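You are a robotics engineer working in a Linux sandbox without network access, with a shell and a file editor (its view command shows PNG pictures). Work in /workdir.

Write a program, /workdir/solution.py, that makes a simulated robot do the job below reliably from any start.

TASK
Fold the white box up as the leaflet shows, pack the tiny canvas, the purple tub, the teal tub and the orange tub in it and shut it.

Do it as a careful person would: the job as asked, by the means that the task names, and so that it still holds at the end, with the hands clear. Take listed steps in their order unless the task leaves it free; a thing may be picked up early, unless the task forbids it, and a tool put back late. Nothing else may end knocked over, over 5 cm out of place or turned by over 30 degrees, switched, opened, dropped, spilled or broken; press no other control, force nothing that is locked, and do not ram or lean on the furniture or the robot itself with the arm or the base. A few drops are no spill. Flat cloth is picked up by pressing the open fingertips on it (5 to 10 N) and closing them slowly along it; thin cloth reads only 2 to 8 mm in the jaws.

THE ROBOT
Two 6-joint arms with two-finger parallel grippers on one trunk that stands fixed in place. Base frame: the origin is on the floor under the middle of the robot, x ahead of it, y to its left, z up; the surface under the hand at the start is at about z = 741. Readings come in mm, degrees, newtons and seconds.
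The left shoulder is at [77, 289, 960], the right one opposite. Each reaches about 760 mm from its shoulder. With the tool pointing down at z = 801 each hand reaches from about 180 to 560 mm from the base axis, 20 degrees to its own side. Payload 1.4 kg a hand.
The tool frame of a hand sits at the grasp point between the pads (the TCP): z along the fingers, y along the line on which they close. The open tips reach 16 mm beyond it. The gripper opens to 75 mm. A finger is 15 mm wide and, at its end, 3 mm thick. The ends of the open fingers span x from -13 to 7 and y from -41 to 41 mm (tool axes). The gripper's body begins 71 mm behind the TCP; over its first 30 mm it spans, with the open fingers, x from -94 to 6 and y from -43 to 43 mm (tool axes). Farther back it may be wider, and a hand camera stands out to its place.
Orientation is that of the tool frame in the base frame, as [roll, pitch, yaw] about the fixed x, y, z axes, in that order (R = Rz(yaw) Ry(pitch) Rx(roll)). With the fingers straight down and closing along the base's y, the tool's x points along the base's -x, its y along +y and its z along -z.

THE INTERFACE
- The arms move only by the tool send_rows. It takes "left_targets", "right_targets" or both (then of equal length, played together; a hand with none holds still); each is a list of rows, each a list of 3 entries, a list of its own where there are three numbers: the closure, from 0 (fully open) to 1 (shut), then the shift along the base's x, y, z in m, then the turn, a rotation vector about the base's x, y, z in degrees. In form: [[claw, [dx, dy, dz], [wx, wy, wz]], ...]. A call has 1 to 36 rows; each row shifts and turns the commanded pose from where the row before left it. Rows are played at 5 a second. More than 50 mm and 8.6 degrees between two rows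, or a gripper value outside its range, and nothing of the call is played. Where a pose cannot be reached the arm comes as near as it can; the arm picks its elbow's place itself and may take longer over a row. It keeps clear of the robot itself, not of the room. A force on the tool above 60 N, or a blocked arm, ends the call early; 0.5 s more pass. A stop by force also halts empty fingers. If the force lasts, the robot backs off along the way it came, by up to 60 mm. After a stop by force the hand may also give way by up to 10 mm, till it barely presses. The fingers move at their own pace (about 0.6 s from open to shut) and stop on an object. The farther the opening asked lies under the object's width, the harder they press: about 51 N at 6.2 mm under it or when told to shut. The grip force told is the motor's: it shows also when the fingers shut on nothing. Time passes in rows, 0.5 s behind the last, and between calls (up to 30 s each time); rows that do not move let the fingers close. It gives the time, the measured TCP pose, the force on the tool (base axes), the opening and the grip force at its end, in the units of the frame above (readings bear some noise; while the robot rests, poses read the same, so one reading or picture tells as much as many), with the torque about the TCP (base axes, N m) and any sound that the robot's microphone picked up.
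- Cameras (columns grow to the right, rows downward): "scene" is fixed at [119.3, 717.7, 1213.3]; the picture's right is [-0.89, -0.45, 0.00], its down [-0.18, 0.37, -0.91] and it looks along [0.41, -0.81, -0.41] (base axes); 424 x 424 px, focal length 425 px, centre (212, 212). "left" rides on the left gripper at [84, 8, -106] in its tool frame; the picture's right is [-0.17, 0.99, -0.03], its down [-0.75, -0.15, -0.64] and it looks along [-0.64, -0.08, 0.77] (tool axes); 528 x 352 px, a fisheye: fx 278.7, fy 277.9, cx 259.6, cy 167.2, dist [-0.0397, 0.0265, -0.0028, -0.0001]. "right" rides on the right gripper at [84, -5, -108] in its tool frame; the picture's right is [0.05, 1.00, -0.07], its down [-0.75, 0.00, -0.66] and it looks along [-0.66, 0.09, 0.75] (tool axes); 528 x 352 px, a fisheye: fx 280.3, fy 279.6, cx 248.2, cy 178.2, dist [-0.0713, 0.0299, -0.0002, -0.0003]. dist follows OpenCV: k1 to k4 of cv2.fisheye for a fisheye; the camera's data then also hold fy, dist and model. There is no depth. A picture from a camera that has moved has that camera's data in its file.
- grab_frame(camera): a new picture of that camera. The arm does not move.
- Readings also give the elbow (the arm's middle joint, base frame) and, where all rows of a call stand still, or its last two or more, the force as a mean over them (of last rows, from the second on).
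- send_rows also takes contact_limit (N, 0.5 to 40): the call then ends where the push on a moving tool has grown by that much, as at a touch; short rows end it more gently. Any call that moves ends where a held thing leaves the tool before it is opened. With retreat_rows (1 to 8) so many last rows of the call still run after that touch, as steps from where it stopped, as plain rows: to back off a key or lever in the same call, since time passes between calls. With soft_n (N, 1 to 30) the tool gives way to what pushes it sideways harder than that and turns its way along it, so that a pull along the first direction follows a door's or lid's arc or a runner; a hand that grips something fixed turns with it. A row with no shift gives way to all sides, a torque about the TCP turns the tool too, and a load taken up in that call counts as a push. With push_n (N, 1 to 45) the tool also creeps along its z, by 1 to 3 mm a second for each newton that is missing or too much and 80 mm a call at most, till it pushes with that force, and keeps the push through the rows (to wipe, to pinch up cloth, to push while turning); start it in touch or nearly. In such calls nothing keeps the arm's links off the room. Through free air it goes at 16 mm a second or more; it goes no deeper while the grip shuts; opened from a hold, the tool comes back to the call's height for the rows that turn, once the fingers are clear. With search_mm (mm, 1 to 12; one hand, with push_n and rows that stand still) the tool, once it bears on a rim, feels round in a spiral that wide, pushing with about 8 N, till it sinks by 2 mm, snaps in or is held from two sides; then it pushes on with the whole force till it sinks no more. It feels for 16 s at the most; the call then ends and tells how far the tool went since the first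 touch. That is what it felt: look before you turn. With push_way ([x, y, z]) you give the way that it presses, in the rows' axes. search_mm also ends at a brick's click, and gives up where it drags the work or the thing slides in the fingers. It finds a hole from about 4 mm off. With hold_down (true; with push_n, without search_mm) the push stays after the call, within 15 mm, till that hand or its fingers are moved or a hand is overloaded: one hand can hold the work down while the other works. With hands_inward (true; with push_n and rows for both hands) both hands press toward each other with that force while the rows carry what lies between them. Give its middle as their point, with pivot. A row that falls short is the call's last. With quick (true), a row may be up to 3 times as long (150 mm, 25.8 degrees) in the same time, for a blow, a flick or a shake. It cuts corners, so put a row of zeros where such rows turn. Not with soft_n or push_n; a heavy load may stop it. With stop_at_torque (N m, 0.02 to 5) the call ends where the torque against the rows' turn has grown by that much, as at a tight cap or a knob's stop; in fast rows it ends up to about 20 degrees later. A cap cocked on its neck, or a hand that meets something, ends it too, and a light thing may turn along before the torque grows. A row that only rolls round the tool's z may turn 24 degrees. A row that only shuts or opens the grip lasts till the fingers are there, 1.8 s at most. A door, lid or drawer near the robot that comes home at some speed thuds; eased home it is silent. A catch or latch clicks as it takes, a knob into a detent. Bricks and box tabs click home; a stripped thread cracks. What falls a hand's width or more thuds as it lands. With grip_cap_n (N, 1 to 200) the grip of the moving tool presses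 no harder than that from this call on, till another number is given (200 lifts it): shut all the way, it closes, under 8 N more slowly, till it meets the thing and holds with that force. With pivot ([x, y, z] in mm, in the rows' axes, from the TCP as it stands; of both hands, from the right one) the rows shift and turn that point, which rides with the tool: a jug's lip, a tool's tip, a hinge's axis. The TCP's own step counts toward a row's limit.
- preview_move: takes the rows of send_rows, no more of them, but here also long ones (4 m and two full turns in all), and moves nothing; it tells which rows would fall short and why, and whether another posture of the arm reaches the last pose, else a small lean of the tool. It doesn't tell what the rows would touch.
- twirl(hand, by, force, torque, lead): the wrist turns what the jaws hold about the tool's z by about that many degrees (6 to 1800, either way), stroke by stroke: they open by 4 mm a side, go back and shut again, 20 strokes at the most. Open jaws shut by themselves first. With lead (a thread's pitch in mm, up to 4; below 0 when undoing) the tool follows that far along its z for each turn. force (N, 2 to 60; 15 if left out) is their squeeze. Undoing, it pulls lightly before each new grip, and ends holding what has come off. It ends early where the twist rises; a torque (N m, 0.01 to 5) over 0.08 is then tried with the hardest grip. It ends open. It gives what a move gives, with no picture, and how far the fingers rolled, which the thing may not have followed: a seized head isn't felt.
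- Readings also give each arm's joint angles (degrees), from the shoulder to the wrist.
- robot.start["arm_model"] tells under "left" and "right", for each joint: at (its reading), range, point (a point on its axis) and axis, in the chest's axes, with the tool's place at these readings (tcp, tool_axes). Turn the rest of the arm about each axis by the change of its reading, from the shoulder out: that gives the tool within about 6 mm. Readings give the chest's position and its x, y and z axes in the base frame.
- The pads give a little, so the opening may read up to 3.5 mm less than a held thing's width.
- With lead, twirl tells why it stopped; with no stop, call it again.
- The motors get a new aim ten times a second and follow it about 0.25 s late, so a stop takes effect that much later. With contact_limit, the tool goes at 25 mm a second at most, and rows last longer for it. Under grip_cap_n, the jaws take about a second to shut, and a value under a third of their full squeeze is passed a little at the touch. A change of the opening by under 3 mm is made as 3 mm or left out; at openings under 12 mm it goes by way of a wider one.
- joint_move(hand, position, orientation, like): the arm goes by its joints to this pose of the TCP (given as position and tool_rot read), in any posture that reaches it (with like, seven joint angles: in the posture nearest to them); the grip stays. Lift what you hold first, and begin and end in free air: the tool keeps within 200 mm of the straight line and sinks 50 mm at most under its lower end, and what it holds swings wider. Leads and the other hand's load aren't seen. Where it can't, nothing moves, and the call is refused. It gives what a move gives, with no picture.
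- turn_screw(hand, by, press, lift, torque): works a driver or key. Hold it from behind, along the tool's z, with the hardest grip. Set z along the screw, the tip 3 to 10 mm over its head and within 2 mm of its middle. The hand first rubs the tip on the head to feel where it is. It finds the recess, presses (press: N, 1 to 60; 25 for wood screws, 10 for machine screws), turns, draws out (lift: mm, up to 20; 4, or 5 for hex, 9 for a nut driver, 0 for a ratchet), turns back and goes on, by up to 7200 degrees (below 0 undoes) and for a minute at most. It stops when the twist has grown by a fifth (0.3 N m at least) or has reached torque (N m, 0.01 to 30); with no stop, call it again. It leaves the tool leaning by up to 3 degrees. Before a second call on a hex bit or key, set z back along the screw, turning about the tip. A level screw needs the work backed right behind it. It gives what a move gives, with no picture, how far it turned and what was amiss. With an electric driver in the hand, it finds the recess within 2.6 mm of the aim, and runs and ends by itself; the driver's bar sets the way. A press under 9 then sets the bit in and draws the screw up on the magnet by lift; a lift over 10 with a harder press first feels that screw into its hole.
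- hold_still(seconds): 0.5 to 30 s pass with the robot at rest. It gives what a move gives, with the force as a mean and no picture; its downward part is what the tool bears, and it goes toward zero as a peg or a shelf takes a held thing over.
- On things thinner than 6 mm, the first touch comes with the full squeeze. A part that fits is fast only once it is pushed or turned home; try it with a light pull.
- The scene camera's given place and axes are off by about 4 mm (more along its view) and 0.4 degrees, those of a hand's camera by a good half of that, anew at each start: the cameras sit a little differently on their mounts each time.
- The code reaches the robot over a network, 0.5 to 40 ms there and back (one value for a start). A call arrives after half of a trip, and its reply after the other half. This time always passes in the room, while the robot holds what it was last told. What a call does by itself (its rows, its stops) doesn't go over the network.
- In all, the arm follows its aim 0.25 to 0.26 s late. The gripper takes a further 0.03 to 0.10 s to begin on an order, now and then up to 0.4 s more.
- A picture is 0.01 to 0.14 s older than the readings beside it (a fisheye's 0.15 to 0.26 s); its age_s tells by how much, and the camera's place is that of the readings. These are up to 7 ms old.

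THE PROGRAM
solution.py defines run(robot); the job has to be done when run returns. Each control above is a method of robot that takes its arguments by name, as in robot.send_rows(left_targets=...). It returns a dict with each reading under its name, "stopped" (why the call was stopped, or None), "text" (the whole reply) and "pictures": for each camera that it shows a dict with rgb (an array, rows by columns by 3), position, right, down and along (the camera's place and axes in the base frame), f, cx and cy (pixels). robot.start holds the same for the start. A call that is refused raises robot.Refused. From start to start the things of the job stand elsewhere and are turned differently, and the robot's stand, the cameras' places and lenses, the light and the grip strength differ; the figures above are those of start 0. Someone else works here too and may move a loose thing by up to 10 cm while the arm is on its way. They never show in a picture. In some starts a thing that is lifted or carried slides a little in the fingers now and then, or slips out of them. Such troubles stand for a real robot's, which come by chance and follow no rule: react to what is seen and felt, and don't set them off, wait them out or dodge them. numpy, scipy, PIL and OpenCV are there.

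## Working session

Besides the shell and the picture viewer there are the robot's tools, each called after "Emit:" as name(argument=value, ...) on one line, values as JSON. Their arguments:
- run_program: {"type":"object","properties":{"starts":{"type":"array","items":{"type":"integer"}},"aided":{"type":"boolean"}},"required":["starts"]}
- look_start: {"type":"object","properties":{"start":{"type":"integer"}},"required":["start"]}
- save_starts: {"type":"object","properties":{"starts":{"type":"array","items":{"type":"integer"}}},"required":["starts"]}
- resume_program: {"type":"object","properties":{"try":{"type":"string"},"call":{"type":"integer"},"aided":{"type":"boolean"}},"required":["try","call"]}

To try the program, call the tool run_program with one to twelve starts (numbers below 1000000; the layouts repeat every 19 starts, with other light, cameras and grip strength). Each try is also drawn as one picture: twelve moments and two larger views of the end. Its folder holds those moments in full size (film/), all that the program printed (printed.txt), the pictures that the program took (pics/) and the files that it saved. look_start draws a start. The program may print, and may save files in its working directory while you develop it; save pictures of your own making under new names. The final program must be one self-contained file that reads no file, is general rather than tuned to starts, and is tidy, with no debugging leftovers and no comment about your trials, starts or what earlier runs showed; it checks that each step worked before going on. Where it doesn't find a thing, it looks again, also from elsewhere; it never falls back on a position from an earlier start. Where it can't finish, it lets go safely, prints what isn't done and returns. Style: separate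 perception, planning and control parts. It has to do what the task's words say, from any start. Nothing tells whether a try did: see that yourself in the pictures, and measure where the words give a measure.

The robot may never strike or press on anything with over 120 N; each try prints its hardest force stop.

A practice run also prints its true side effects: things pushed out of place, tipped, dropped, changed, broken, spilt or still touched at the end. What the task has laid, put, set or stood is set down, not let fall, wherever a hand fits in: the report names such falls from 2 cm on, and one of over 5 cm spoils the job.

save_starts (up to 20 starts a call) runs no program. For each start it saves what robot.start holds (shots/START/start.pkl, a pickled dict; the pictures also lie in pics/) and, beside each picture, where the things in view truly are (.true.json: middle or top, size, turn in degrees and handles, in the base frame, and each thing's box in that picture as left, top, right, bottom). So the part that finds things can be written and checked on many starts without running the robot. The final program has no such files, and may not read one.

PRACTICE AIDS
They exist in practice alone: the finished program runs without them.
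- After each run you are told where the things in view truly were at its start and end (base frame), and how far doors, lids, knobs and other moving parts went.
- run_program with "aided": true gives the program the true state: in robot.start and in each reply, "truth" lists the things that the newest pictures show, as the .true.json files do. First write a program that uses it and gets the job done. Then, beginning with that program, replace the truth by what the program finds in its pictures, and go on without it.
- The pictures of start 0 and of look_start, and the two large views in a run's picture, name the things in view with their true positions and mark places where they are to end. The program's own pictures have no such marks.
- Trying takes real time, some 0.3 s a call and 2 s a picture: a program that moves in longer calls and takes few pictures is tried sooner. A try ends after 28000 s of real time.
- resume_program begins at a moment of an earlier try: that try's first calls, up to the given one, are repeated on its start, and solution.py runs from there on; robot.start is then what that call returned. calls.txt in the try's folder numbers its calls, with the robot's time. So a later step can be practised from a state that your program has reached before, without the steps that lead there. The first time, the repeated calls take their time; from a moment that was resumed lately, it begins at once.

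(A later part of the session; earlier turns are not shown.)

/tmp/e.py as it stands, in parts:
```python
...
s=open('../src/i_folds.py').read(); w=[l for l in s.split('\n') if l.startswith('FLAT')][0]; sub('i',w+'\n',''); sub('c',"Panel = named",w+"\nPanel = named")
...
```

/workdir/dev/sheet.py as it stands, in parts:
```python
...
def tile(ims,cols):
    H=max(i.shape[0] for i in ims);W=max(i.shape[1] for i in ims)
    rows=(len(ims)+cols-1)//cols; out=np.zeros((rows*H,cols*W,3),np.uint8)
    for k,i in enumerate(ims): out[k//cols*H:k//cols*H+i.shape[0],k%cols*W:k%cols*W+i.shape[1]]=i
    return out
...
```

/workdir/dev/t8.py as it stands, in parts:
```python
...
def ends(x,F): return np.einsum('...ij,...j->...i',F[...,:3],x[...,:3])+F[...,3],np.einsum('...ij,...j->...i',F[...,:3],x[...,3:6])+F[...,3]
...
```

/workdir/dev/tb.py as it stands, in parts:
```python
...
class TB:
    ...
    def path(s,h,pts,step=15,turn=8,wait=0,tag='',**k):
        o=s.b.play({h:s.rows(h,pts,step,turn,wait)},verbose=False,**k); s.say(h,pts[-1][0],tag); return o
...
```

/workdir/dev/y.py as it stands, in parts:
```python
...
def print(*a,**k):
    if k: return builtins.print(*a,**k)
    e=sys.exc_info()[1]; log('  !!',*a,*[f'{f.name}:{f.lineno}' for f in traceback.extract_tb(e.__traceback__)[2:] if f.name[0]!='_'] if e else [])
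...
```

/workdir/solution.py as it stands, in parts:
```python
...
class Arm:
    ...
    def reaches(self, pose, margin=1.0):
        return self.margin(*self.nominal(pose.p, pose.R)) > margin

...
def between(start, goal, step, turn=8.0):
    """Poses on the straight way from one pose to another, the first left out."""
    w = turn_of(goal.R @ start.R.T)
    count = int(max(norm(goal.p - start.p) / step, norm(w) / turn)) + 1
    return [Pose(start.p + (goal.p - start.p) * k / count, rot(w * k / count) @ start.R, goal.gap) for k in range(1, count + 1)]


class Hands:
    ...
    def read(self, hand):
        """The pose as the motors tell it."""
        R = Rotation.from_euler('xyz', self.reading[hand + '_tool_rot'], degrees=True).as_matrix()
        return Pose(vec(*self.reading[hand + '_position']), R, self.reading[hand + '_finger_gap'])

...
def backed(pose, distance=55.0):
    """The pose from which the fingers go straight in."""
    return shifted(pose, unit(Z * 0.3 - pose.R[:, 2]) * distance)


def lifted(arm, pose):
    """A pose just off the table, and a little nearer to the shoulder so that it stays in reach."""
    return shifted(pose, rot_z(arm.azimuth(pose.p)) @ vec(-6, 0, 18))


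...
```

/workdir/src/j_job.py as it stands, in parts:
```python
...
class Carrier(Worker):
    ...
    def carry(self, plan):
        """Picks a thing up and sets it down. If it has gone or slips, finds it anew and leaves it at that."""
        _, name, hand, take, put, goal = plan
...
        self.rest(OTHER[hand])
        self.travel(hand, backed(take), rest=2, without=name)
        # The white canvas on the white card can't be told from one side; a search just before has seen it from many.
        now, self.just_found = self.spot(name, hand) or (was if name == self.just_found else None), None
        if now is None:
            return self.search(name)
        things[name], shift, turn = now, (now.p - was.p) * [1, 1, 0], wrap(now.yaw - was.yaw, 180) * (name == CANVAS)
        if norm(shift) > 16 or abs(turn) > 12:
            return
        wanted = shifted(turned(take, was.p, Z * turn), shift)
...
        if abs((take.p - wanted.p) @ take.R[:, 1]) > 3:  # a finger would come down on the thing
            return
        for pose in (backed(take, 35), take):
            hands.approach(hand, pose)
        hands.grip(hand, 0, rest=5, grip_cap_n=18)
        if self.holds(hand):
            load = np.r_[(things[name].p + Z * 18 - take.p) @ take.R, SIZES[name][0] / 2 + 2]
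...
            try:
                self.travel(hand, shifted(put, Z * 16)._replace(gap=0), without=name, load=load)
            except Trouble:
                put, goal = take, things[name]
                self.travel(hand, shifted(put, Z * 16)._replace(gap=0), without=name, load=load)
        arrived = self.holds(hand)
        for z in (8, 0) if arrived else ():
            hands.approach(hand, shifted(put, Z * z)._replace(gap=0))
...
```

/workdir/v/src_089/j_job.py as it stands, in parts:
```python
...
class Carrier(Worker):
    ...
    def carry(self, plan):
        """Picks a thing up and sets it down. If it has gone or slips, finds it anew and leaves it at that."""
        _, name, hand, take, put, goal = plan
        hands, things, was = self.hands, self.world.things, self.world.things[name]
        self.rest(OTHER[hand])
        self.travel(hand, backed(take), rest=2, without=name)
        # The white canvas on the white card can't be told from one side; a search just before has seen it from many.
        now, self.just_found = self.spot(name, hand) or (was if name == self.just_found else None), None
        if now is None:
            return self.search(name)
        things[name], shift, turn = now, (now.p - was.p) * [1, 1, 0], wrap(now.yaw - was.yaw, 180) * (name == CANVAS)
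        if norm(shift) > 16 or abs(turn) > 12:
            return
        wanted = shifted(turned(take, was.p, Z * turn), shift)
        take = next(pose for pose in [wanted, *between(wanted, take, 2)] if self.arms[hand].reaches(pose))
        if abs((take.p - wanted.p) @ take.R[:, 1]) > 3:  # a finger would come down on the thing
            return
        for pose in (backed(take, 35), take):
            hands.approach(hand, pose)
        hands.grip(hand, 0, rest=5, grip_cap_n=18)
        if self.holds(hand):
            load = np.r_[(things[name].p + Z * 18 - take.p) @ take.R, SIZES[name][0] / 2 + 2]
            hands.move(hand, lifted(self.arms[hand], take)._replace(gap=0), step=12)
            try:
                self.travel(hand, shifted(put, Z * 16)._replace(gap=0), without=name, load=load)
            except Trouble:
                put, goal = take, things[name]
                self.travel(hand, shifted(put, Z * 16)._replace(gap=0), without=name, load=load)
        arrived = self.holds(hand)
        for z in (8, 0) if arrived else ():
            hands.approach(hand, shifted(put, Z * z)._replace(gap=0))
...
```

```bash
cd /workdir/dev && python3 - <<'E'
p='/workdir/src/j_job.py'; s=open(p).read()
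def sub(a,b):
    global s
    assert s.count(a)==1,(a,s.count(a)); s=s.replace(a,b)
sub("hands, things, was = self.hands, self.world.things, self.world.things[name]","hands, arm, things, was = self.hands, self.arms[hand], self.world.things, self.world.things[name]")
sub("take = next(pose for pose in [wanted, *between(wanted, take, 2)] if self.arms[hand].reaches(pose))","take = next((pose for pose in [wanted, *between(wanted, take, 2)] if arm.reaches(pose) and arm.reaches(backed(pose, 35))), take)")
sub("lifted(self.arms[hand], take)","lifted(arm, take)")
open(p,'w').write(s)
E
./fin && diff ../solution.py ../v/solution_089.py; python3 -c "import sys; sys.path.insert(0,'/workdir'); import solution; print('imports ok')"
```

```text
unused ['__init__'] lines 2232 longest 150
929c929
< LID_TINTS = {'purple tub': vec(0.8, 0.9), 'teal tub': vec(-1.1, 0.05), 'orange tub': vec(0.55, -0.6)}
---
> LID_TINTS = {'purple tub': vec(0.8, 0.9), 'teal tub': vec(-1.1, 0.05), 'orange tub': vec(0.7, -1.0)}
1639c1639
<         hands, arm, things, was = self.hands, self.arms[hand], self.world.things, self.world.things[name]
---
>         hands, things, was = self.hands, self.world.things, self.world.things[name]
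1650c1650
<         take = next((pose for pose in [wanted, *between(wanted, take, 2)] if arm.reaches(pose) and arm.reaches(backed(pose, 35))), take)
---
>         take = next(pose for pose in [wanted, *between(wanted, take, 2)] if self.arms[hand].reaches(pose))
1658c1658
<             hands.move(hand, lifted(arm, take)._replace(gap=0), step=12)
---
>             hands.move(hand, lifted(self.arms[hand], take)._replace(gap=0), step=12)
imports ok
```

Emit:
run_program(starts=[80,89,91,92,93,94,95,96,97,98,99,100])

```text
start 80: the program ran to its end; ended at 1289 s after 764 calls; force stops 0; side effects: none; picture: runs/092_start80/film.png
truly, at the start (base frame, mm): white box middle [393.0, 187.0, 742.0], turned -146.0 degrees; tiny canvas middle [573.0, -70.0, 751.0], turned -168.0 degrees; white box inside top [393.0, 186.0, 743.0], turned -146.0 degrees; purple tub middle [584.0, 173.0, 756.0], turned -88.0 degrees; teal tub middle [567.0, -187.0, 755.0], turned 27.0 degrees; orange tub middle [576.0, 96.0, 757.0], turned 100.0 degrees; white box front wall middle [333.0, 274.0, 742.0], turned to -0.0 degrees (shut 90.0, open 0.0); white box wall top middle [317.0, 298.0, 742.0], turned to -0.0 degrees (shut 90.0, open 0.0); white box right front ear middle [240.0, 212.0, 742.0], turned to -0.0 degrees (shut 90.0, open 0.0); white box inner wall middle [301.0, 321.0, 742.0], turned to -0.0 degrees (shut 90.0, open 0.0); white box right side middle [300.0, 124.0, 742.0], turned to -0.0 degrees (shut 90.0, open 0.0); white box right back ear middle [360.0, 37.0, 742.0], turned to 0.0 degrees (shut 90.0, open 0.0); white box left front ear middle [425.0, 338.0, 742.0], turned to 0.0 degrees (shut 90.0, open 0.0); white box right lid wing middle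 [427.0, -45.0, 742.0], turned to 0.0 degrees (shut 90.0, open 0.0); white box left side middle [485.0, 250.0, 742.0], turned to -0.0 degrees (shut 90.0, open 0.0); white box back wall middle [452.0, 100.0, 742.0], turned to -0.0 degrees (shut 90.0, open 0.0)
truly, at the end (base frame, mm): white box wall top middle [387.0, 176.0, 794.0], turned to 84.2 degrees (shut 90.0, open 0.0); white box front wall middle [386.0, 178.0, 768.0], turned to 89.5 degrees (shut 90.0, open 0.0); white box lid flap middle [387.0, 170.0, 772.0], turned to 87.6 degrees (shut 90.0, open 0.0); white box inner wall middle [387.0, 173.0, 768.0], turned to 95.0 degrees (shut 90.0, open 0.0); white box back wall middle [392.0, 18.0, 768.0], turned to 87.7 degrees (shut 90.0, open 0.0); white box lid middle [389.0, 93.0, 794.0], turned to 92.2 degrees (shut 90.0, open 0.0); white box left side middle [475.0, 102.0, 768.0], turned to 89.5 degrees (shut 90.0, open 0.0); white box right side middle [303.0, 96.0, 768.0], turned to 89.5 degrees (shut 90.0, open 0.0); leaflet middle [796.0, 29.0, 873.0], turned -83.0 degrees
truly, parts that move: white box front wall turns from 90 (shut) to 0 (open) degrees: -0 at the start, -0.1 to 90.5 on the way, 89.5 at the end; white box wall top turns from 90 (shut) to 0 (open) degrees: -0 at the start, -0 to 88.7 on the way, 84.2 at the end; white box right front ear turns from 90 (shut) to 0 (open) degrees: -0 at the start, -26.7 to 157.2 on the way, 89.6 at the end; white box inner wall turns from 90 (shut) to 0 (open) degrees: -0 at the start, -0.1 to 126.7 on the way, 95 at the end; white box right side turns from 90 (shut) to 0 (open) degrees: -0 at the start, -0 to 153.3 on the way, 89.5 at the end; white box right back ear turns from 90 (shut) to 0 (open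) degrees: 0 at the start, -26.9 to 163.6 on the way, 89.5 at the end; white box left front ear turns from 90 (shut) to 0 (open) degrees: 0 at the start, -37.4 to 144.9 on the way, 89.6 at the end; white box right lid wing turns from 90 (shut) to 0 (open) degrees: 0 at the start, 0 to 153.7 on the way, 88 at the end
The box is folded, packed and shut.

start 89: the program ran to its end; ended at 1293 s after 757 calls; force stops 0; side effects: none; picture: runs/092_start89/film.png
truly, at the start (base frame, mm): white box middle [336.0, -132.0, 738.0], turned 169.0 degrees; tiny canvas middle [482.0, -311.0, 746.0], turned 100.0 degrees; white box inside top [336.0, -133.0, 739.0], turned 169.0 degrees; purple tub middle [513.0, -143.0, 752.0], turned -162.0 degrees; teal tub middle [426.0, 111.0, 752.0], turned 161.0 degrees; orange tub middle [538.0, -57.0, 752.0], turned 62.0 degrees; white box right front ear middle [247.0, -6.0, 738.0], turned to -0.0 degrees (shut 90.0, open 0.0); white box inner wall middle [367.0, 27.0, 738.0], turned to -0.0 degrees (shut 90.0, open 0.0); white box wall top middle [362.0, 0.0, 738.0], turned to -0.0 degrees (shut 90.0, open 0.0); white box front wall middle [356.0, -28.0, 738.0], turned to -0.0 degrees (shut 90.0, open 0.0); white box right side middle [226.0, -111.0, 738.0], turned to -0.0 degrees (shut 90.0, open 0.0); white box back wall middle [316.0, -236.0, 738.0], turned to -0.0 degrees (shut 90.0, open 0.0); white box lid middle [297.0, -336.0, 738.0], turned to 0.0 degrees (shut 90.0, open 0.0); white box right back ear middle [207.0, -214.0, 738.0], turned to 0.0 degrees (shut 90.0, open 0.0); white box right lid wing middle [195.0, -320.0, 738.0], turned to 0.0 degrees (shut 90.0, open 0.0); white box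 left front ear middle [466.0, -48.0, 738.0], turned to -0.0 degrees (shut 90.0, open 0.0)
truly, at the end (base frame, mm): white box wall top middle [373.0, 148.0, 791.0], turned to 84.6 degrees (shut 90.0, open 0.0); white box back wall middle [375.0, -11.0, 764.0], turned to 87.8 degrees (shut 90.0, open 0.0); white box front wall middle [373.0, 150.0, 764.0], turned to 89.5 degrees (shut 90.0, open 0.0); white box inner wall middle [373.0, 145.0, 765.0], turned to 94.5 degrees (shut 90.0, open 0.0); white box lid middle [374.0, 65.0, 788.0], turned to 94.1 degrees (shut 90.0, open 0.0); white box right side middle [288.0, 69.0, 764.0], turned to 89.8 degrees (shut 90.0, open 0.0); white box left side middle [460.0, 71.0, 764.0], turned to 89.8 degrees (shut 90.0, open 0.0); leaflet middle [690.0, -202.0, 870.0], turned -98.0 degrees
truly, parts that move: white box right front ear turns from 90 (shut) to 0 (open) degrees: -0 at the start, -29.2 to 158.1 on the way, 89.6 at the end; white box inner wall turns from 90 (shut) to 0 (open) degrees: -0 at the start, -0.2 to 134.4 on the way, 94.5 at the end; white box wall top turns from 90 (shut) to 0 (open) degrees: -0 at the start, -0 to 89 on the way, 84.6 at the end; white box front wall turns from 90 (shut) to 0 (open) degrees: -0 at the start, -0.2 to 90.5 on the way, 89.5 at the end; white box right side turns from 90 (shut) to 0 (open) degrees: -0 at the start, -0 to 153.9 on the way, 89.8 at the end; white box back wall turns from 90 (shut) to 0 (open) degrees: -0 at the start, -1.4 to 90.5 on the way, 87.8 at the end; white box lid turns from 90 (shut) to 0 (open) degrees: 0 at the start, -50.7 to 94.5 on the way, 94.1 at the end; white box right back ear turns from 90 (shut) to 0 (open) degrees: 0 at the start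, -29.4 to 164.7 on the way, 89.5 at the end
The box is folded, packed and shut.

start 91: the program ran to its end; ended at 1257 s after 707 calls; force stops 0; side effects: none; picture: runs/092_start91/film.png
truly, at the start (base frame, mm): white box middle [472.0, 23.0, 744.0], turned 175.0 degrees; tiny canvas middle [656.0, 30.0, 752.0], turned -28.0 degrees; white box inside top [472.0, 22.0, 745.0], turned 175.0 degrees; purple tub middle [658.0, -52.0, 758.0], turned 112.0 degrees; teal tub middle [659.0, -138.0, 758.0], turned -110.0 degrees; orange tub middle [662.0, 207.0, 758.0], turned -11.0 degrees; white box right lid wing middle [352.0, -179.0, 744.0], turned to 0.0 degrees (shut 90.0, open 0.0); white box right front ear middle [370.0, 138.0, 744.0], turned to -0.0 degrees (shut 90.0, open 0.0); white box right back ear middle [352.0, -73.0, 744.0], turned to 0.0 degrees (shut 90.0, open 0.0); white box inner wall middle [486.0, 184.0, 744.0], turned to -0.0 degrees (shut 90.0, open 0.0); white box wall top middle [483.0, 156.0, 744.0], turned to -0.0 degrees (shut 90.0, open 0.0); white box front wall middle [481.0, 128.0, 744.0], turned to -0.0 degrees (shut 90.0, open 0.0); white box lid middle [455.0, -184.0, 744.0], turned to 0.0 degrees (shut 90.0, open 0.0); white box back wall middle [463.0, -83.0, 744.0], turned to -0.0 degrees (shut 90.0, open 0.0); white box right side middle [360.0, 32.0, 744.0], turned to -0.0 degrees (shut 90.0, open 0.0); white box lid flap middle [447.0, -282.0, 744.0], turned to 0.0 degrees (shut 90.0, open 0.0)
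truly, at the end (base frame, mm): white box wall top middle [382.0, 163.0, 796.0], turned to 84.0 degrees (shut 90.0, open 0.0); white box back wall middle [385.0, 5.0, 770.0], turned to 87.7 degrees (shut 90.0, open 0.0); white box front wall middle [382.0, 165.0, 770.0], turned to 89.5 degrees (shut 90.0, open 0.0); white box inner wall middle [382.0, 160.0, 771.0], turned to 95.2 degrees (shut 90.0, open 0.0); white box lid flap middle [382.0, 156.0, 774.0], turned to 87.5 degrees (shut 90.0, open 0.0); white box lid middle [383.0, 80.0, 796.0], turned to 92.4 degrees (shut 90.0, open 0.0); white box right lid wing middle [301.0, 82.0, 776.0], turned to 90.7 degrees (shut 90.0, open 0.0); white box right side middle [297.0, 84.0, 770.0], turned to 89.9 degrees (shut 90.0, open 0.0); white box left side middle [469.0, 87.0, 770.0], turned to 89.6 degrees (shut 90.0, open 0.0); leaflet middle [828.0, -74.0, 876.0], turned -101.0 degrees
truly, parts that move: white box right lid wing turns from 90 (shut) to 0 (open) degrees: 0 at the start, 0 to 166.2 on the way, 90.7 at the end; white box right front ear turns from 90 (shut) to 0 (open) degrees: -0 at the start, -29.7 to 157.8 on the way, 89.6 at the end; white box right back ear turns from 90 (shut) to 0 (open) degrees: 0 at the start, -30.1 to 164.5 on the way, 90.2 at the end; white box inner wall turns from 90 (shut) to 0 (open) degrees: -0 at the start, -0.1 to 129 on the way, 95.2 at the end; white box wall top turns from 90 (shut) to 0 (open) degrees: -0 at the start, -0 to 88.1 on the way, 84 at the end; white box front wall turns from 90 (shut) to 0 (open) degrees: -0 at the start, -2 to 90.5 on the way, 89.5 at the end; white box lid turns from 90 (shut) to 0 (open) degrees: 0 at the start, -50.6 to 92.4 on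 the way, 92.4 at the end; white box back wall turns from 90 (shut) to 0 (open) degrees: -0 at the start, -0.7 to 90.5 on the way, 87.7 at the end
The box is folded, packed and shut.

start 92: the program ran to its end; ended at 1294 s after 783 calls; force stops 0; side effects: none; picture: runs/092_start92/film.png
truly, at the start (base frame, mm): white box middle [272.0, 103.0, 744.0], turned 180.0 degrees; tiny canvas middle [488.0, -49.0, 751.0], turned 84.0 degrees; white box inside top [272.0, 102.0, 745.0], turned 180.0 degrees; purple tub middle [498.0, 31.0, 758.0], turned -117.0 degrees; teal tub middle [476.0, 125.0, 758.0], turned -47.0 degrees; orange tub middle [506.0, -223.0, 758.0], turned 93.0 degrees; white box left lid wing middle [374.0, -109.0, 744.0], turned to 0.0 degrees (shut 90.0, open 0.0); white box lid flap middle [270.0, -203.0, 744.0], turned to 0.0 degrees (shut 90.0, open 0.0); white box lid middle [271.0, -105.0, 744.0], turned to 0.0 degrees (shut 90.0, open 0.0); white box left back ear middle [383.0, -3.0, 744.0], turned to 0.0 degrees (shut 90.0, open 0.0); white box back wall middle [272.0, -3.0, 744.0], turned to -0.0 degrees (shut 90.0, open 0.0); white box front wall middle [273.0, 209.0, 744.0], turned to -0.0 degrees (shut 90.0, open 0.0); white box right lid wing middle [168.0, -108.0, 744.0], turned to 0.0 degrees (shut 90.0, open 0.0); white box wall top middle [273.0, 237.0, 744.0], turned to -0.0 degrees (shut 90.0, open 0.0); white box left front ear middle [385.0, 209.0, 744.0], turned to -0.0 degrees (shut 90.0, open 0.0); white box left side middle [384.0, 102.0, 744.0], turned to -0.0 degrees (shut 90.0, open 0.0)
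truly, at the end (base frame, mm): white box wall top middle [361.0, 176.0, 797.0], turned to 83.1 degrees (shut 90.0, open 0.0); white box front wall middle [361.0, 178.0, 770.0], turned to 89.5 degrees (shut 90.0, open 0.0); white box inner wall middle [361.0, 173.0, 771.0], turned to 96.0 degrees (shut 90.0, open 0.0); white box lid flap middle [362.0, 169.0, 773.0], turned to 87.2 degrees (shut 90.0, open 0.0); white box back wall middle [368.0, 17.0, 770.0], turned to 87.7 degrees (shut 90.0, open 0.0); white box lid middle [365.0, 92.0, 796.0], turned to 92.7 degrees (shut 90.0, open 0.0); white box left side middle [450.0, 101.0, 770.0], turned to 89.8 degrees (shut 90.0, open 0.0); white box right lid wing middle [282.0, 93.0, 775.0], turned to 90.5 degrees (shut 90.0, open 0.0); white box right side middle [278.0, 95.0, 770.0], turned to 89.5 degrees (shut 90.0, open 0.0); leaflet middle [674.0, -49.0, 876.0], turned -82.0 degrees
truly, parts that move: white box left lid wing turns from 90 (shut) to 0 (open) degrees: 0 at the start, 0 to 159.6 on the way, 90.1 at the end; white box lid flap turns from 90 (shut) to 0 (open) degrees: 0 at the start, 0 to 121.4 on the way, 87.2 at the end; white box lid turns from 90 (shut) to 0 (open) degrees: 0 at the start, -51.1 to 94 on the way, 92.7 at the end; white box left back ear turns from 90 (shut) to 0 (open) degrees: 0 at the start, -32.6 to 152.1 on the way, 89.5 at the end; white box back wall turns from 90 (shut) to 0 (open) degrees: -0 at the start, -2.7 to 90.5 on the way, 87.7 at the end; white box front wall turns from 90 (shut) to 0 (open) degrees: -0 at the start, -0 to 90.5 on the way, 89.5 at the end; white box right lid wing turns from 90 (shut) to 0 (open) degrees: 0 at the start, 0 to 166.1 on the way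, 90.5 at the end; white box wall top turns from 90 (shut) to 0 (open) degrees: -0 at the start, -0.8 to 88.6 on the way, 83.1 at the end
The box is folded, packed and shut.

start 93: the program ran to its end; ended at 1308 s after 766 calls; force stops 1, the hardest at 60 N; side effects: none; picture: runs/092_start93/film.png
truly, at the start (base frame, mm): white box middle [394.0, 122.0, 738.0], turned -168.0 degrees; tiny canvas middle [579.0, -180.0, 745.0], turned -136.0 degrees; white box inside top [394.0, 121.0, 739.0], turned -168.0 degrees; purple tub middle [600.0, -79.0, 752.0], turned 132.0 degrees; teal tub middle [607.0, 5.0, 752.0], turned 87.0 degrees; orange tub middle [616.0, 168.0, 752.0], turned -83.0 degrees; white box right lid wing middle [338.0, -107.0, 738.0], turned to 0.0 degrees (shut 90.0, open 0.0); white box right side middle [284.0, 98.0, 738.0], turned to -0.0 degrees (shut 90.0, open 0.0); white box right front ear middle [262.0, 202.0, 738.0], turned to -0.0 degrees (shut 90.0, open 0.0); white box right back ear middle [307.0, -4.0, 738.0], turned to 0.0 degrees (shut 90.0, open 0.0); white box front wall middle [371.0, 225.0, 738.0], turned to -0.0 degrees (shut 90.0, open 0.0); white box lid middle [437.0, -81.0, 738.0], turned to 0.0 degrees (shut 90.0, open 0.0); white box wall top middle [365.0, 253.0, 738.0], turned to -0.0 degrees (shut 90.0, open 0.0); white box back wall middle [416.0, 19.0, 738.0], turned to -0.0 degrees (shut 90.0, open 0.0); white box lid flap middle [458.0, -177.0, 738.0], turned to 0.0 degrees (shut 90.0, open 0.0); white box inner wall middle [359.0, 280.0, 738.0], turned to -0.0 degrees (shut 90.0, open 0.0)
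truly, at the end (base frame, mm): white box wall top middle [380.0, 144.0, 790.0], turned to 82.9 degrees (shut 90.0, open 0.0); white box back wall middle [380.0, -13.0, 764.0], turned to 89.2 degrees (shut 90.0, open 0.0); white box front wall middle [380.0, 147.0, 764.0], turned to 89.5 degrees (shut 90.0, open 0.0); white box inner wall middle [380.0, 141.0, 765.0], turned to 96.3 degrees (shut 90.0, open 0.0); white box lid middle [380.0, 63.0, 787.0], turned to 93.1 degrees (shut 90.0, open 0.0); white box right side middle [294.0, 67.0, 764.0], turned to 89.4 degrees (shut 90.0, open 0.0); white box left side middle [466.0, 67.0, 764.0], turned to 89.4 degrees (shut 90.0, open 0.0); leaflet middle [777.0, -110.0, 869.0], turned -89.0 degrees
truly, parts that move: white box right lid wing turns from 90 (shut) to 0 (open) degrees: 0 at the start, 0 to 163.9 on the way, 90.2 at the end; white box right side turns from 90 (shut) to 0 (open) degrees: -0 at the start, -0 to 153.7 on the way, 89.4 at the end; white box right front ear turns from 90 (shut) to 0 (open) degrees: -0 at the start, -31.1 to 158.2 on the way, 89.6 at the end; white box right back ear turns from 90 (shut) to 0 (open) degrees: 0 at the start, -31.7 to 164.4 on the way, 89.7 at the end; white box front wall turns from 90 (shut) to 0 (open) degrees: -0 at the start, -0 to 90.5 on the way, 89.5 at the end; white box lid turns from 90 (shut) to 0 (open) degrees: 0 at the start, -51.6 to 93.1 on the way, 93.1 at the end; white box wall top turns from 90 (shut) to 0 (open) degrees: -0 at the start, -0 to 87.7 on the way, 82.9 at the end; white box back wall turns from 90 (shut) to 0 (open) degrees: -0 at the start, -2.2 to 90.5 on the way, 89.2 at the end
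The box is folded, packed and shut.

start 94: the program ran to its end; ended at 1154 s after 662 calls; force stops 0; side effects: none; picture: runs/092_start94/film.png
truly, at the start (base frame, mm): white box middle [315.0, 19.0, 732.0], turned 176.0 degrees; tiny canvas middle [576.0, -160.0, 739.0], turned 78.0 degrees; white box inside top [315.0, 18.0, 733.0], turned 176.0 degrees; purple tub middle [505.0, -183.0, 746.0], turned 8.0 degrees; teal tub middle [545.0, 184.0, 746.0], turned -16.0 degrees; orange tub middle [508.0, -88.0, 746.0], turned 115.0 degrees; white box front wall middle [322.0, 125.0, 732.0], turned to -0.0 degrees (shut 90.0, open 0.0); white box lid middle [301.0, -188.0, 732.0], turned to 0.0 degrees (shut 90.0, open 0.0); white box left lid wing middle [404.0, -198.0, 732.0], turned to 0.0 degrees (shut 90.0, open 0.0); white box wall top middle [324.0, 153.0, 732.0], turned to -0.0 degrees (shut 90.0, open 0.0); white box inner wall middle [326.0, 181.0, 732.0], turned to -0.0 degrees (shut 90.0, open 0.0); white box back wall middle [308.0, -86.0, 732.0], turned to -0.0 degrees (shut 90.0, open 0.0); white box lid flap middle [295.0, -285.0, 732.0], turned to 0.0 degrees (shut 90.0, open 0.0); white box left back ear middle [420.0, -93.0, 732.0], turned to 0.0 degrees (shut 90.0, open 0.0); white box left front ear middle [434.0, 118.0, 732.0], turned to -0.0 degrees (shut 90.0, open 0.0); white box right front ear middle [211.0, 133.0, 732.0], turned to -0.0 degrees (shut 90.0, open 0.0)
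truly, at the end (base frame, mm): white box wall top middle [361.0, 156.0, 784.0], turned to 85.3 degrees (shut 90.0, open 0.0); white box back wall middle [359.0, -2.0, 758.0], turned to 87.8 degrees (shut 90.0, open 0.0); white box front wall middle [361.0, 158.0, 758.0], turned to 89.5 degrees (shut 90.0, open 0.0); white box inner wall middle [361.0, 153.0, 759.0], turned to 93.9 degrees (shut 90.0, open 0.0); white box lid middle [360.0, 73.0, 781.0], turned to 94.2 degrees (shut 90.0, open 0.0); white box left side middle [446.0, 77.0, 758.0], turned to 89.5 degrees (shut 90.0, open 0.0); white box right side middle [274.0, 79.0, 758.0], turned to 89.5 degrees (shut 90.0, open 0.0); leaflet middle [745.0, -62.0, 864.0], turned -89.0 degrees
truly, parts that move: white box front wall turns from 90 (shut) to 0 (open) degrees: -0 at the start, -1.2 to 90.5 on the way, 89.5 at the end; white box lid turns from 90 (shut) to 0 (open) degrees: 0 at the start, -50.9 to 94.2 on the way, 94.2 at the end; white box left lid wing turns from 90 (shut) to 0 (open) degrees: 0 at the start, 0 to 159.7 on the way, 91.4 at the end; white box wall top turns from 90 (shut) to 0 (open) degrees: -0 at the start, -0.1 to 89.2 on the way, 85.3 at the end; white box inner wall turns from 90 (shut) to 0 (open) degrees: -0 at the start, -0.1 to 131.7 on the way, 93.9 at the end; white box back wall turns from 90 (shut) to 0 (open) degrees: -0 at the start, -2.9 to 90.5 on the way, 87.8 at the end; white box lid flap turns from 90 (shut) to 0 (open) degrees: 0 at the start, 0 to 122.9 on the way, 87.6 at the end; white box left back ear turns from 90 (shut) to 0 (open) degrees: 0 at the start, -30.4 to 151.3 on the way, 89.6 at the end
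The box is folded, packed and shut.

start 95: the program ran to its end; ended at 1198 s after 684 calls; force stops 0; side effects: none; picture: runs/092_start95/film.png
truly, at the start (base frame, mm): white box middle [419.0, 14.0, 742.0], turned -178.0 degrees; tiny canvas middle [610.0, 36.0, 750.0], turned 74.0 degrees; white box inside top [419.0, 13.0, 743.0], turned -178.0 degrees; purple tub middle [638.0, -117.0, 756.0], turned -65.0 degrees; teal tub middle [730.0, 181.0, 756.0], turned -159.0 degrees; orange tub middle [679.0, -1.0, 756.0], turned 34.0 degrees; white box inner wall middle [414.0, 176.0, 742.0], turned to -0.0 degrees (shut 90.0, open 0.0); white box wall top middle [415.0, 148.0, 742.0], turned to -0.0 degrees (shut 90.0, open 0.0); white box right front ear middle [304.0, 117.0, 742.0], turned to -0.0 degrees (shut 90.0, open 0.0); white box front wall middle [416.0, 120.0, 742.0], turned to -0.0 degrees (shut 90.0, open 0.0); white box right back ear middle [310.0, -94.0, 742.0], turned to 0.0 degrees (shut 90.0, open 0.0); white box right side middle [307.0, 11.0, 742.0], turned to -0.0 degrees (shut 90.0, open 0.0); white box right lid wing middle [322.0, -200.0, 742.0], turned to 0.0 degrees (shut 90.0, open 0.0); white box left front ear middle [527.0, 124.0, 742.0], turned to -0.0 degrees (shut 90.0, open 0.0); white box back wall middle [422.0, -92.0, 742.0], turned to -0.0 degrees (shut 90.0, open 0.0); white box lid middle [424.0, -194.0, 742.0], turned to 0.0 degrees (shut 90.0, open 0.0)
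truly, at the end (base frame, mm): white box wall top middle [390.0, 140.0, 794.0], turned to 83.3 degrees (shut 90.0, open 0.0); white box back wall middle [389.0, -18.0, 768.0], turned to 90.0 degrees (shut 90.0, open 0.0); white box front wall middle [390.0, 142.0, 768.0], turned to 89.5 degrees (shut 90.0, open 0.0); white box inner wall middle [390.0, 137.0, 769.0], turned to 95.9 degrees (shut 90.0, open 0.0); white box lid middle [389.0, 58.0, 791.0], turned to 92.3 degrees (shut 90.0, open 0.0); white box right lid wing middle [307.0, 62.0, 770.0], turned to 90.0 degrees (shut 90.0, open 0.0); white box right side middle [303.0, 62.0, 768.0], turned to 89.6 degrees (shut 90.0, open 0.0); white box left side middle [476.0, 62.0, 768.0], turned to 89.4 degrees (shut 90.0, open 0.0); leaflet middle [822.0, -124.0, 874.0], turned -99.0 degrees
truly, parts that move: white box inner wall turns from 90 (shut) to 0 (open) degrees: -0 at the start, -0.1 to 134.4 on the way, 95.9 at the end; white box wall top turns from 90 (shut) to 0 (open) degrees: -0 at the start, -0 to 88.5 on the way, 83.3 at the end; white box right front ear turns from 90 (shut) to 0 (open) degrees: -0 at the start, -26.8 to 158.1 on the way, 89.6 at the end; white box front wall turns from 90 (shut) to 0 (open) degrees: -0 at the start, -0 to 90.5 on the way, 89.5 at the end; white box right back ear turns from 90 (shut) to 0 (open) degrees: 0 at the start, -27.3 to 165.5 on the way, 90.8 at the end; white box right side turns from 90 (shut) to 0 (open) degrees: -0 at the start, -0 to 151.7 on the way, 89.6 at the end; white box right lid wing turns from 90 (shut) to 0 (open) degrees: 0 at the start, 0 to 162.4 on the way, 90 at the end; white box left front ear turns from 90 (shut) to 0 (open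) degrees: -0 at the start, -25.7 to 156.2 on the way, 89.6 at the end
The box is folded, packed and shut.

start 96: the program ran to its end; ended at 1207 s after 680 calls; force stops 0; side effects: none; picture: runs/092_start96/film.png
truly, at the start (base frame, mm): white box middle [263.0, 86.0, 751.0], turned -176.0 degrees; tiny canvas middle [532.0, -3.0, 758.0], turned -102.0 degrees; white box inside top [263.0, 84.0, 752.0], turned -176.0 degrees; purple tub middle [451.0, 254.0, 764.0], turned -33.0 degrees; teal tub middle [555.0, -86.0, 764.0], turned -154.0 degrees; orange tub middle [428.0, 118.0, 764.0], turned 31.0 degrees; white box lid middle [279.0, -122.0, 751.0], turned to 0.0 degrees (shut 90.0, open 0.0); white box left front ear middle [366.0, 200.0, 751.0], turned to -0.0 degrees (shut 90.0, open 0.0); white box left lid wing middle [382.0, -117.0, 751.0], turned to 0.0 degrees (shut 90.0, open 0.0); white box wall top middle [253.0, 219.0, 751.0], turned to -0.0 degrees (shut 90.0, open 0.0); white box front wall middle [255.0, 191.0, 751.0], turned to -0.0 degrees (shut 90.0, open 0.0); white box inner wall middle [250.0, 247.0, 751.0], turned to -0.0 degrees (shut 90.0, open 0.0); white box back wall middle [271.0, -20.0, 751.0], turned to -0.0 degrees (shut 90.0, open 0.0); white box left back ear middle [382.0, -11.0, 751.0], turned to 0.0 degrees (shut 90.0, open 0.0); white box lid flap middle [286.0, -219.0, 751.0], turned to 0.0 degrees (shut 90.0, open 0.0); white box left side middle [375.0, 94.0, 751.0], turned to -0.0 degrees (shut 90.0, open 0.0)
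truly, at the end (base frame, mm): white box wall top middle [363.0, 149.0, 803.0], turned to 84.5 degrees (shut 90.0, open 0.0); white box back wall middle [361.0, -9.0, 777.0], turned to 89.9 degrees (shut 90.0, open 0.0); white box front wall middle [363.0, 151.0, 777.0], turned to 89.5 degrees (shut 90.0, open 0.0); white box inner wall middle [363.0, 146.0, 778.0], turned to 94.6 degrees (shut 90.0, open 0.0); white box lid middle [362.0, 67.0, 800.0], turned to 92.4 degrees (shut 90.0, open 0.0); white box left side middle [448.0, 70.0, 777.0], turned to 89.4 degrees (shut 90.0, open 0.0); white box right side middle [276.0, 72.0, 777.0], turned to 89.4 degrees (shut 90.0, open 0.0); leaflet middle [700.0, 72.0, 883.0], turned -78.0 degrees
truly, parts that move: white box lid turns from 90 (shut) to 0 (open) degrees: 0 at the start, -50.3 to 92.4 on the way, 92.4 at the end; white box left front ear turns from 90 (shut) to 0 (open) degrees: -0 at the start, -34.8 to 151 on the way, 89.6 at the end; white box left lid wing turns from 90 (shut) to 0 (open) degrees: 0 at the start, 0 to 156.3 on the way, 89.1 at the end; white box wall top turns from 90 (shut) to 0 (open) degrees: -0 at the start, -0 to 88.5 on the way, 84.5 at the end; white box front wall turns from 90 (shut) to 0 (open) degrees: -0 at the start, -0.5 to 90.5 on the way, 89.5 at the end; white box inner wall turns from 90 (shut) to 0 (open) degrees: -0 at the start, -0.1 to 128.8 on the way, 94.6 at the end; white box back wall turns from 90 (shut) to 0 (open) degrees: -0 at the start, -2.2 to 90.6 on the way, 89.9 at the end; white box left back ear turns from 90 (shut) to 0 (open) degrees: 0 at the start, -35.5 to 151.7 on the way, 90.1 at the end
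pack: the right hand cannot reach [ 545. -293.  830.]
The box is folded, packed and shut.

start 97: the program ran to its end; ended at 1064 s after 599 calls; force stops 0; side effects: none; picture: runs/092_start97/film.png
truly, at the start (base frame, mm): white box middle [409.0, 265.0, 750.0], turned -171.0 degrees; tiny canvas middle [602.0, -67.0, 758.0], turned -103.0 degrees; white box inside top [409.0, 264.0, 751.0], turned -171.0 degrees; purple tub middle [611.0, 159.0, 765.0], turned -58.0 degrees; teal tub middle [610.0, 218.0, 765.0], turned -6.0 degrees; orange tub middle [647.0, 41.0, 765.0], turned 143.0 degrees; white box right side middle [298.0, 248.0, 750.0], turned to -0.0 degrees (shut 90.0, open 0.0); white box right front ear middle [282.0, 353.0, 750.0], turned to -0.0 degrees (shut 90.0, open 0.0); white box right back ear middle [314.0, 144.0, 750.0], turned to 0.0 degrees (shut 90.0, open 0.0); white box front wall middle [393.0, 369.0, 750.0], turned to -0.0 degrees (shut 90.0, open 0.0); white box back wall middle [424.0, 160.0, 750.0], turned to -0.0 degrees (shut 90.0, open 0.0); white box wall top middle [389.0, 397.0, 750.0], turned to -0.0 degrees (shut 90.0, open 0.0); white box inner wall middle [384.0, 425.0, 750.0], turned to -0.0 degrees (shut 90.0, open 0.0); white box right lid wing middle [338.0, 40.0, 750.0], turned to 0.0 degrees (shut 90.0, open 0.0); white box left side middle [519.0, 282.0, 750.0], turned to -0.0 degrees (shut 90.0, open 0.0); white box lid middle [440.0, 59.0, 750.0], turned to 0.0 degrees (shut 90.0, open 0.0)
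truly, at the end (base frame, mm): white box wall top middle [386.0, 179.0, 803.0], turned to 84.0 degrees (shut 90.0, open 0.0); white box back wall middle [386.0, 21.0, 777.0], turned to 87.8 degrees (shut 90.0, open 0.0); white box front wall middle [386.0, 182.0, 777.0], turned to 89.5 degrees (shut 90.0, open 0.0); white box inner wall middle [386.0, 177.0, 777.0], turned to 95.2 degrees (shut 90.0, open 0.0); white box lid middle [386.0, 96.0, 801.0], turned to 93.4 degrees (shut 90.0, open 0.0); white box right side middle [300.0, 102.0, 777.0], turned to 90.0 degrees (shut 90.0, open 0.0); white box left side middle [472.0, 102.0, 777.0], turned to 89.4 degrees (shut 90.0, open 0.0); leaflet middle [810.0, -51.0, 882.0], turned -86.0 degrees
truly, parts that move: white box right side turns from 90 (shut) to 0 (open) degrees: -0 at the start, -0 to 153.8 on the way, 90 at the end; white box right front ear turns from 90 (shut) to 0 (open) degrees: -0 at the start, -30.7 to 158 on the way, 89.6 at the end; white box right back ear turns from 90 (shut) to 0 (open) degrees: 0 at the start, -31.2 to 164 on the way, 89.5 at the end; white box front wall turns from 90 (shut) to 0 (open) degrees: -0 at the start, -2 to 90.5 on the way, 89.5 at the end; white box back wall turns from 90 (shut) to 0 (open) degrees: -0 at the start, -2.2 to 90.6 on the way, 87.8 at the end; white box wall top turns from 90 (shut) to 0 (open) degrees: -0 at the start, -1 to 88.2 on the way, 84 at the end; white box inner wall turns from 90 (shut) to 0 (open) degrees: -0 at the start, -0 to 132.4 on the way, 95.2 at the end; white box right lid wing turns from 90 (shut) to 0 (open) degrees: 0 at the start, 0 to 166.6 on the way, 90.3 at the end
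The box is folded, packed and shut.

start 98: the program ran to its end; ended at 1170 s after 676 calls; force stops 0; side effects: none; picture: runs/092_start98/film.png
truly, at the start (base frame, mm): white box middle [322.0, -57.0, 735.0], turned -162.0 degrees; tiny canvas middle [544.0, -168.0, 742.0], turned 15.0 degrees; white box inside top [322.0, -58.0, 736.0], turned -162.0 degrees; purple tub middle [587.0, 81.0, 750.0], turned -107.0 degrees; teal tub middle [559.0, 154.0, 750.0], turned 160.0 degrees; orange tub middle [515.0, -113.0, 750.0], turned 165.0 degrees; white box back wall middle [354.0, -157.0, 735.0], turned to -0.0 degrees (shut 90.0, open 0.0); white box right back ear middle [247.0, -191.0, 735.0], turned to 0.0 degrees (shut 90.0, open 0.0); white box right side middle [215.0, -91.0, 735.0], turned to -0.0 degrees (shut 90.0, open 0.0); white box lid middle [385.0, -254.0, 735.0], turned to 0.0 degrees (shut 90.0, open 0.0); white box right lid wing middle [288.0, -289.0, 735.0], turned to 0.0 degrees (shut 90.0, open 0.0); white box left back ear middle [460.0, -123.0, 735.0], turned to 0.0 degrees (shut 90.0, open 0.0); white box left side middle [429.0, -22.0, 735.0], turned to -0.0 degrees (shut 90.0, open 0.0); white box front wall middle [290.0, 44.0, 735.0], turned to -0.0 degrees (shut 90.0, open 0.0); white box right front ear middle [183.0, 11.0, 735.0], turned to -0.0 degrees (shut 90.0, open 0.0); white box left lid wing middle [484.0, -227.0, 735.0], turned to 0.0 degrees (shut 90.0, open 0.0)
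truly, at the end (base frame, mm): white box wall top middle [370.0, 153.0, 787.0], turned to 84.5 degrees (shut 90.0, open 0.0); white box front wall middle [370.0, 155.0, 761.0], turned to 89.5 degrees (shut 90.0, open 0.0); white box back wall middle [361.0, -4.0, 761.0], turned to 89.9 degrees (shut 90.0, open 0.0); white box inner wall middle [370.0, 150.0, 762.0], turned to 94.6 degrees (shut 90.0, open 0.0); white box lid middle [365.0, 72.0, 784.0], turned to 92.4 degrees (shut 90.0, open 0.0); white box right side middle [280.0, 80.0, 761.0], turned to 90.0 degrees (shut 90.0, open 0.0); white box left side middle [452.0, 70.0, 761.0], turned to 89.4 degrees (shut 90.0, open 0.0); leaflet middle [723.0, -160.0, 866.0], turned -87.0 degrees
truly, parts that move: white box back wall turns from 90 (shut) to 0 (open) degrees: -0 at the start, -2.9 to 90.5 on the way, 89.9 at the end; white box right back ear turns from 90 (shut) to 0 (open) degrees: 0 at the start, -32.8 to 163.5 on the way, 90.1 at the end; white box right side turns from 90 (shut) to 0 (open) degrees: -0 at the start, -0 to 154 on the way, 90 at the end; white box lid turns from 90 (shut) to 0 (open) degrees: 0 at the start, -51 to 92.4 on the way, 92.4 at the end; white box right lid wing turns from 90 (shut) to 0 (open) degrees: 0 at the start, 0 to 164.5 on the way, 90.8 at the end; white box left back ear turns from 90 (shut) to 0 (open) degrees: 0 at the start, -29.2 to 153.6 on the way, 90 at the end; white box left side turns from 90 (shut) to 0 (open) degrees: -0 at the start, -0 to 153.3 on the way, 89.4 at the end; white box front wall turns from 90 (shut) to 0 (open) degrees: -0 at the start, -0.1 to 90.5 on the way, 89.5 at the end
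The box is folded, packed and shut.

start 99: the program ran to its end; ended at 1251 s after 732 calls; force stops 0; side effects: none; picture: runs/092_start99/film.png
truly, at the start (base frame, mm): white box middle [393.0, 187.0, 742.0], turned -146.0 degrees; tiny canvas middle [573.0, -70.0, 751.0], turned -168.0 degrees; white box inside top [393.0, 186.0, 743.0], turned -146.0 degrees; purple tub middle [584.0, 173.0, 756.0], turned -88.0 degrees; teal tub middle [567.0, -187.0, 755.0], turned 27.0 degrees; orange tub middle [576.0, 96.0, 757.0], turned 100.0 degrees; white box front wall middle [333.0, 274.0, 742.0], turned to -0.0 degrees (shut 90.0, open 0.0); white box wall top middle [317.0, 298.0, 742.0], turned to -0.0 degrees (shut 90.0, open 0.0); white box right front ear middle [240.0, 212.0, 742.0], turned to -0.0 degrees (shut 90.0, open 0.0); white box right side middle [300.0, 124.0, 742.0], turned to -0.0 degrees (shut 90.0, open 0.0); white box inner wall middle [301.0, 321.0, 742.0], turned to -0.0 degrees (shut 90.0, open 0.0); white box left front ear middle [425.0, 338.0, 742.0], turned to 0.0 degrees (shut 90.0, open 0.0); white box left side middle [485.0, 250.0, 742.0], turned to -0.0 degrees (shut 90.0, open 0.0); white box back wall middle [452.0, 100.0, 742.0], turned to -0.0 degrees (shut 90.0, open 0.0); white box right back ear middle [360.0, 37.0, 742.0], turned to 0.0 degrees (shut 90.0, open 0.0); white box left back ear middle [544.0, 164.0, 742.0], turned to -0.0 degrees (shut 90.0, open 0.0)
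truly, at the end (base frame, mm): white box wall top middle [364.0, 159.0, 794.0], turned to 83.9 degrees (shut 90.0, open 0.0); white box back wall middle [366.0, 2.0, 768.0], turned to 90.0 degrees (shut 90.0, open 0.0); white box front wall middle [364.0, 162.0, 768.0], turned to 89.5 degrees (shut 90.0, open 0.0); white box inner wall middle [364.0, 156.0, 768.0], turned to 95.3 degrees (shut 90.0, open 0.0); white box lid middle [365.0, 78.0, 791.0], turned to 92.3 degrees (shut 90.0, open 0.0); white box right lid wing middle [282.0, 80.0, 770.0], turned to 90.2 degrees (shut 90.0, open 0.0); white box right side middle [278.0, 80.0, 768.0], turned to 89.4 degrees (shut 90.0, open 0.0); white box left side middle [451.0, 83.0, 768.0], turned to 89.4 degrees (shut 90.0, open 0.0); leaflet middle [796.0, 29.0, 873.0], turned -83.0 degrees
truly, parts that move: white box front wall turns from 90 (shut) to 0 (open) degrees: -0 at the start, -0.1 to 90.5 on the way, 89.5 at the end; white box wall top turns from 90 (shut) to 0 (open) degrees: -0 at the start, -0 to 88.8 on the way, 83.9 at the end; white box right front ear turns from 90 (shut) to 0 (open) degrees: -0 at the start, -26.1 to 157.8 on the way, 89.6 at the end; white box right side turns from 90 (shut) to 0 (open) degrees: -0 at the start, -0 to 151.6 on the way, 89.4 at the end; white box inner wall turns from 90 (shut) to 0 (open) degrees: -0 at the start, -0.1 to 126.9 on the way, 95.3 at the end; white box left front ear turns from 90 (shut) to 0 (open) degrees: 0 at the start, -72.2 to 147.9 on the way, 89.6 at the end; white box left side turns from 90 (shut) to 0 (open) degrees: -0 at the start, -0 to 164.5 on the way, 89.4 at the end; white box back wall turns from 90 (shut) to 0 (open) degrees: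 -0 at the start, -2.3 to 90.6 on the way, 90 at the end
The box is folded, packed and shut.

start 100: the program ran to its end; ended at 1207 s after 704 calls; force stops 0; side effects: none; picture: runs/092_start100/film.png
truly, at the start (base frame, mm): white box middle [395.0, 99.0, 734.0], turned -165.0 degrees; tiny canvas middle [591.0, -110.0, 743.0], turned -126.0 degrees; white box inside top [395.0, 98.0, 735.0], turned -165.0 degrees; purple tub middle [626.0, 175.0, 749.0], turned 56.0 degrees; teal tub middle [604.0, 59.0, 749.0], turned 13.0 degrees; orange tub middle [513.0, 269.0, 749.0], turned -127.0 degrees; white box wall top middle [360.0, 228.0, 734.0], turned to -0.0 degrees (shut 90.0, open 0.0); white box front wall middle [367.0, 201.0, 734.0], turned to -0.0 degrees (shut 90.0, open 0.0); white box inner wall middle [353.0, 255.0, 734.0], turned to -0.0 degrees (shut 90.0, open 0.0); white box right front ear middle [259.0, 173.0, 734.0], turned to -0.0 degrees (shut 90.0, open 0.0); white box left front ear middle [475.0, 230.0, 734.0], turned to -0.0 degrees (shut 90.0, open 0.0); white box right side middle [286.0, 70.0, 734.0], turned to -0.0 degrees (shut 90.0, open 0.0); white box right back ear middle [314.0, -32.0, 734.0], turned to 0.0 degrees (shut 90.0, open 0.0); white box right lid wing middle [350.0, -132.0, 734.0], turned to 0.0 degrees (shut 90.0, open 0.0); white box left side middle [503.0, 128.0, 734.0], turned to 0.0 degrees (shut 90.0, open 0.0); white box back wall middle [422.0, -3.0, 734.0], turned to -0.0 degrees (shut 90.0, open 0.0)
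truly, at the end (base frame, mm): white box wall top middle [382.0, 168.0, 786.0], turned to 83.0 degrees (shut 90.0, open 0.0); white box back wall middle [380.0, 10.0, 760.0], turned to 87.6 degrees (shut 90.0, open 0.0); white box front wall middle [382.0, 170.0, 760.0], turned to 89.5 degrees (shut 90.0, open 0.0); white box lid flap middle [382.0, 161.0, 766.0], turned to 88.1 degrees (shut 90.0, open 0.0); white box lid middle [381.0, 85.0, 787.0], turned to 91.7 degrees (shut 90.0, open 0.0); white box right lid wing middle [298.0, 90.0, 766.0], turned to 88.0 degrees (shut 90.0, open 0.0); white box left side middle [467.0, 89.0, 760.0], turned to 90.0 degrees (shut 90.0, open 0.0); white box right side middle [295.0, 91.0, 760.0], turned to 89.7 degrees (shut 90.0, open 0.0); leaflet middle [801.0, -84.0, 865.0], turned -87.0 degrees
truly, parts that move: white box wall top turns from 90 (shut) to 0 (open) degrees: -0 at the start, -0.2 to 88.2 on the way, 83 at the end; white box front wall turns from 90 (shut) to 0 (open) degrees: -0 at the start, -0.3 to 90.5 on the way, 89.5 at the end; white box inner wall turns from 90 (shut) to 0 (open) degrees: -0 at the start, -0.3 to 135.3 on the way, 96.1 at the end; white box right front ear turns from 90 (shut) to 0 (open) degrees: -0 at the start, -19.4 to 158 on the way, 89.6 at the end; white box left front ear turns from 90 (shut) to 0 (open) degrees: -0 at the start, -17.1 to 150.5 on the way, 89.6 at the end; white box right side turns from 90 (shut) to 0 (open) degrees: -0 at the start, -0 to 151.7 on the way, 89.7 at the end; white box right back ear turns from 90 (shut) to 0 (open) degrees: 0 at the start, -19.6 to 163.8 on the way, 89.5 at the end; white box right lid wing turns from 90 (shut) to 0 (open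) degrees: 0 at the start, 0 to 149.1 on the way, 88 at the end
The box is folded, packed and shut.
```

```bash
cd /workdir && cp solution.py v/solution_092.py && rm -rf v/src_092 && cp -r src v/src_092 && cd dev && ./S 092 && python3 - <<'E'
import glob,cv2,numpy as np
from sheet import tile
A=[];B=[]
for st in (80,89,91,92,93,94,95,96,97,98,99,100):
    d=f'/workdir/runs/092_start{st}'
    L=sorted(int(f.split('/')[-1].split('_')[0]) for f in glob.glob(d+'/pics/*_left.png'))
    ks=[k for k in L if all(k-j in L for j in (1,2,3))]
    print(st,ks,L[-1],sorted(glob.glob(d+'/film/*'))[-1].split('/')[-1])
    for out,k in ((A,ks[-1] if ks else None),(B,L[-1])):
        im=cv2.imread(f'{d}/pics/{k:03d}_left.png')[::-1,::-1] if k else np.zeros((352,528,3),np.uint8)
        im=cv2.resize(im,None,fx=.75,fy=.75,interpolation=cv2.INTER_AREA); cv2.putText(im,f'{st} #{k}',(4,16),0,.55,(0,255,255),2); out.append(im)
cv2.imwrite('/workdir/v/contents.png',tile(A,4)); cv2.imwrite('/workdir/v/ends.png',tile(B,4))
E
grep -n -i "force\|stop" ../runs/092_start93/calls.txt | head -5
```

```text
100: The box is folded, packed and shut.|
80: The box is folded, packed and shut.|
89: The box is folded, packed and shut.|
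91: The box is folded, packed and shut.|
92: The box is folded, packed and shut.|
93: The box is folded, packed and shut.|
94: The box is folded, packed and shut.|
95: The box is folded, packed and shut.|
96: pack: the right hand cannot reach [ 545. -293.  830.]|The box is folded, packed and shut.|
97: The box is folded, packed and shut.|
98: The box is folded, packed and shut.|
99: The box is folded, packed and shut.|
80 [751] 796 11_1289s.png
89 [745] 791 11_1293s.png
91 [697] 743 11_1257s.png
92 [770] 816 11_1294s.png
93 [753] 799 11_1308s.png
94 [649] 695 11_1154s.png
95 [671] 716 11_1198s.png
96 [669] 714 11_1207s.png
97 [587] 631 11_1064s.png
98 [664] 710 11_1170s.png
99 [721] 765 11_1251s.png
100 [689] 735 11_1207s.png
```

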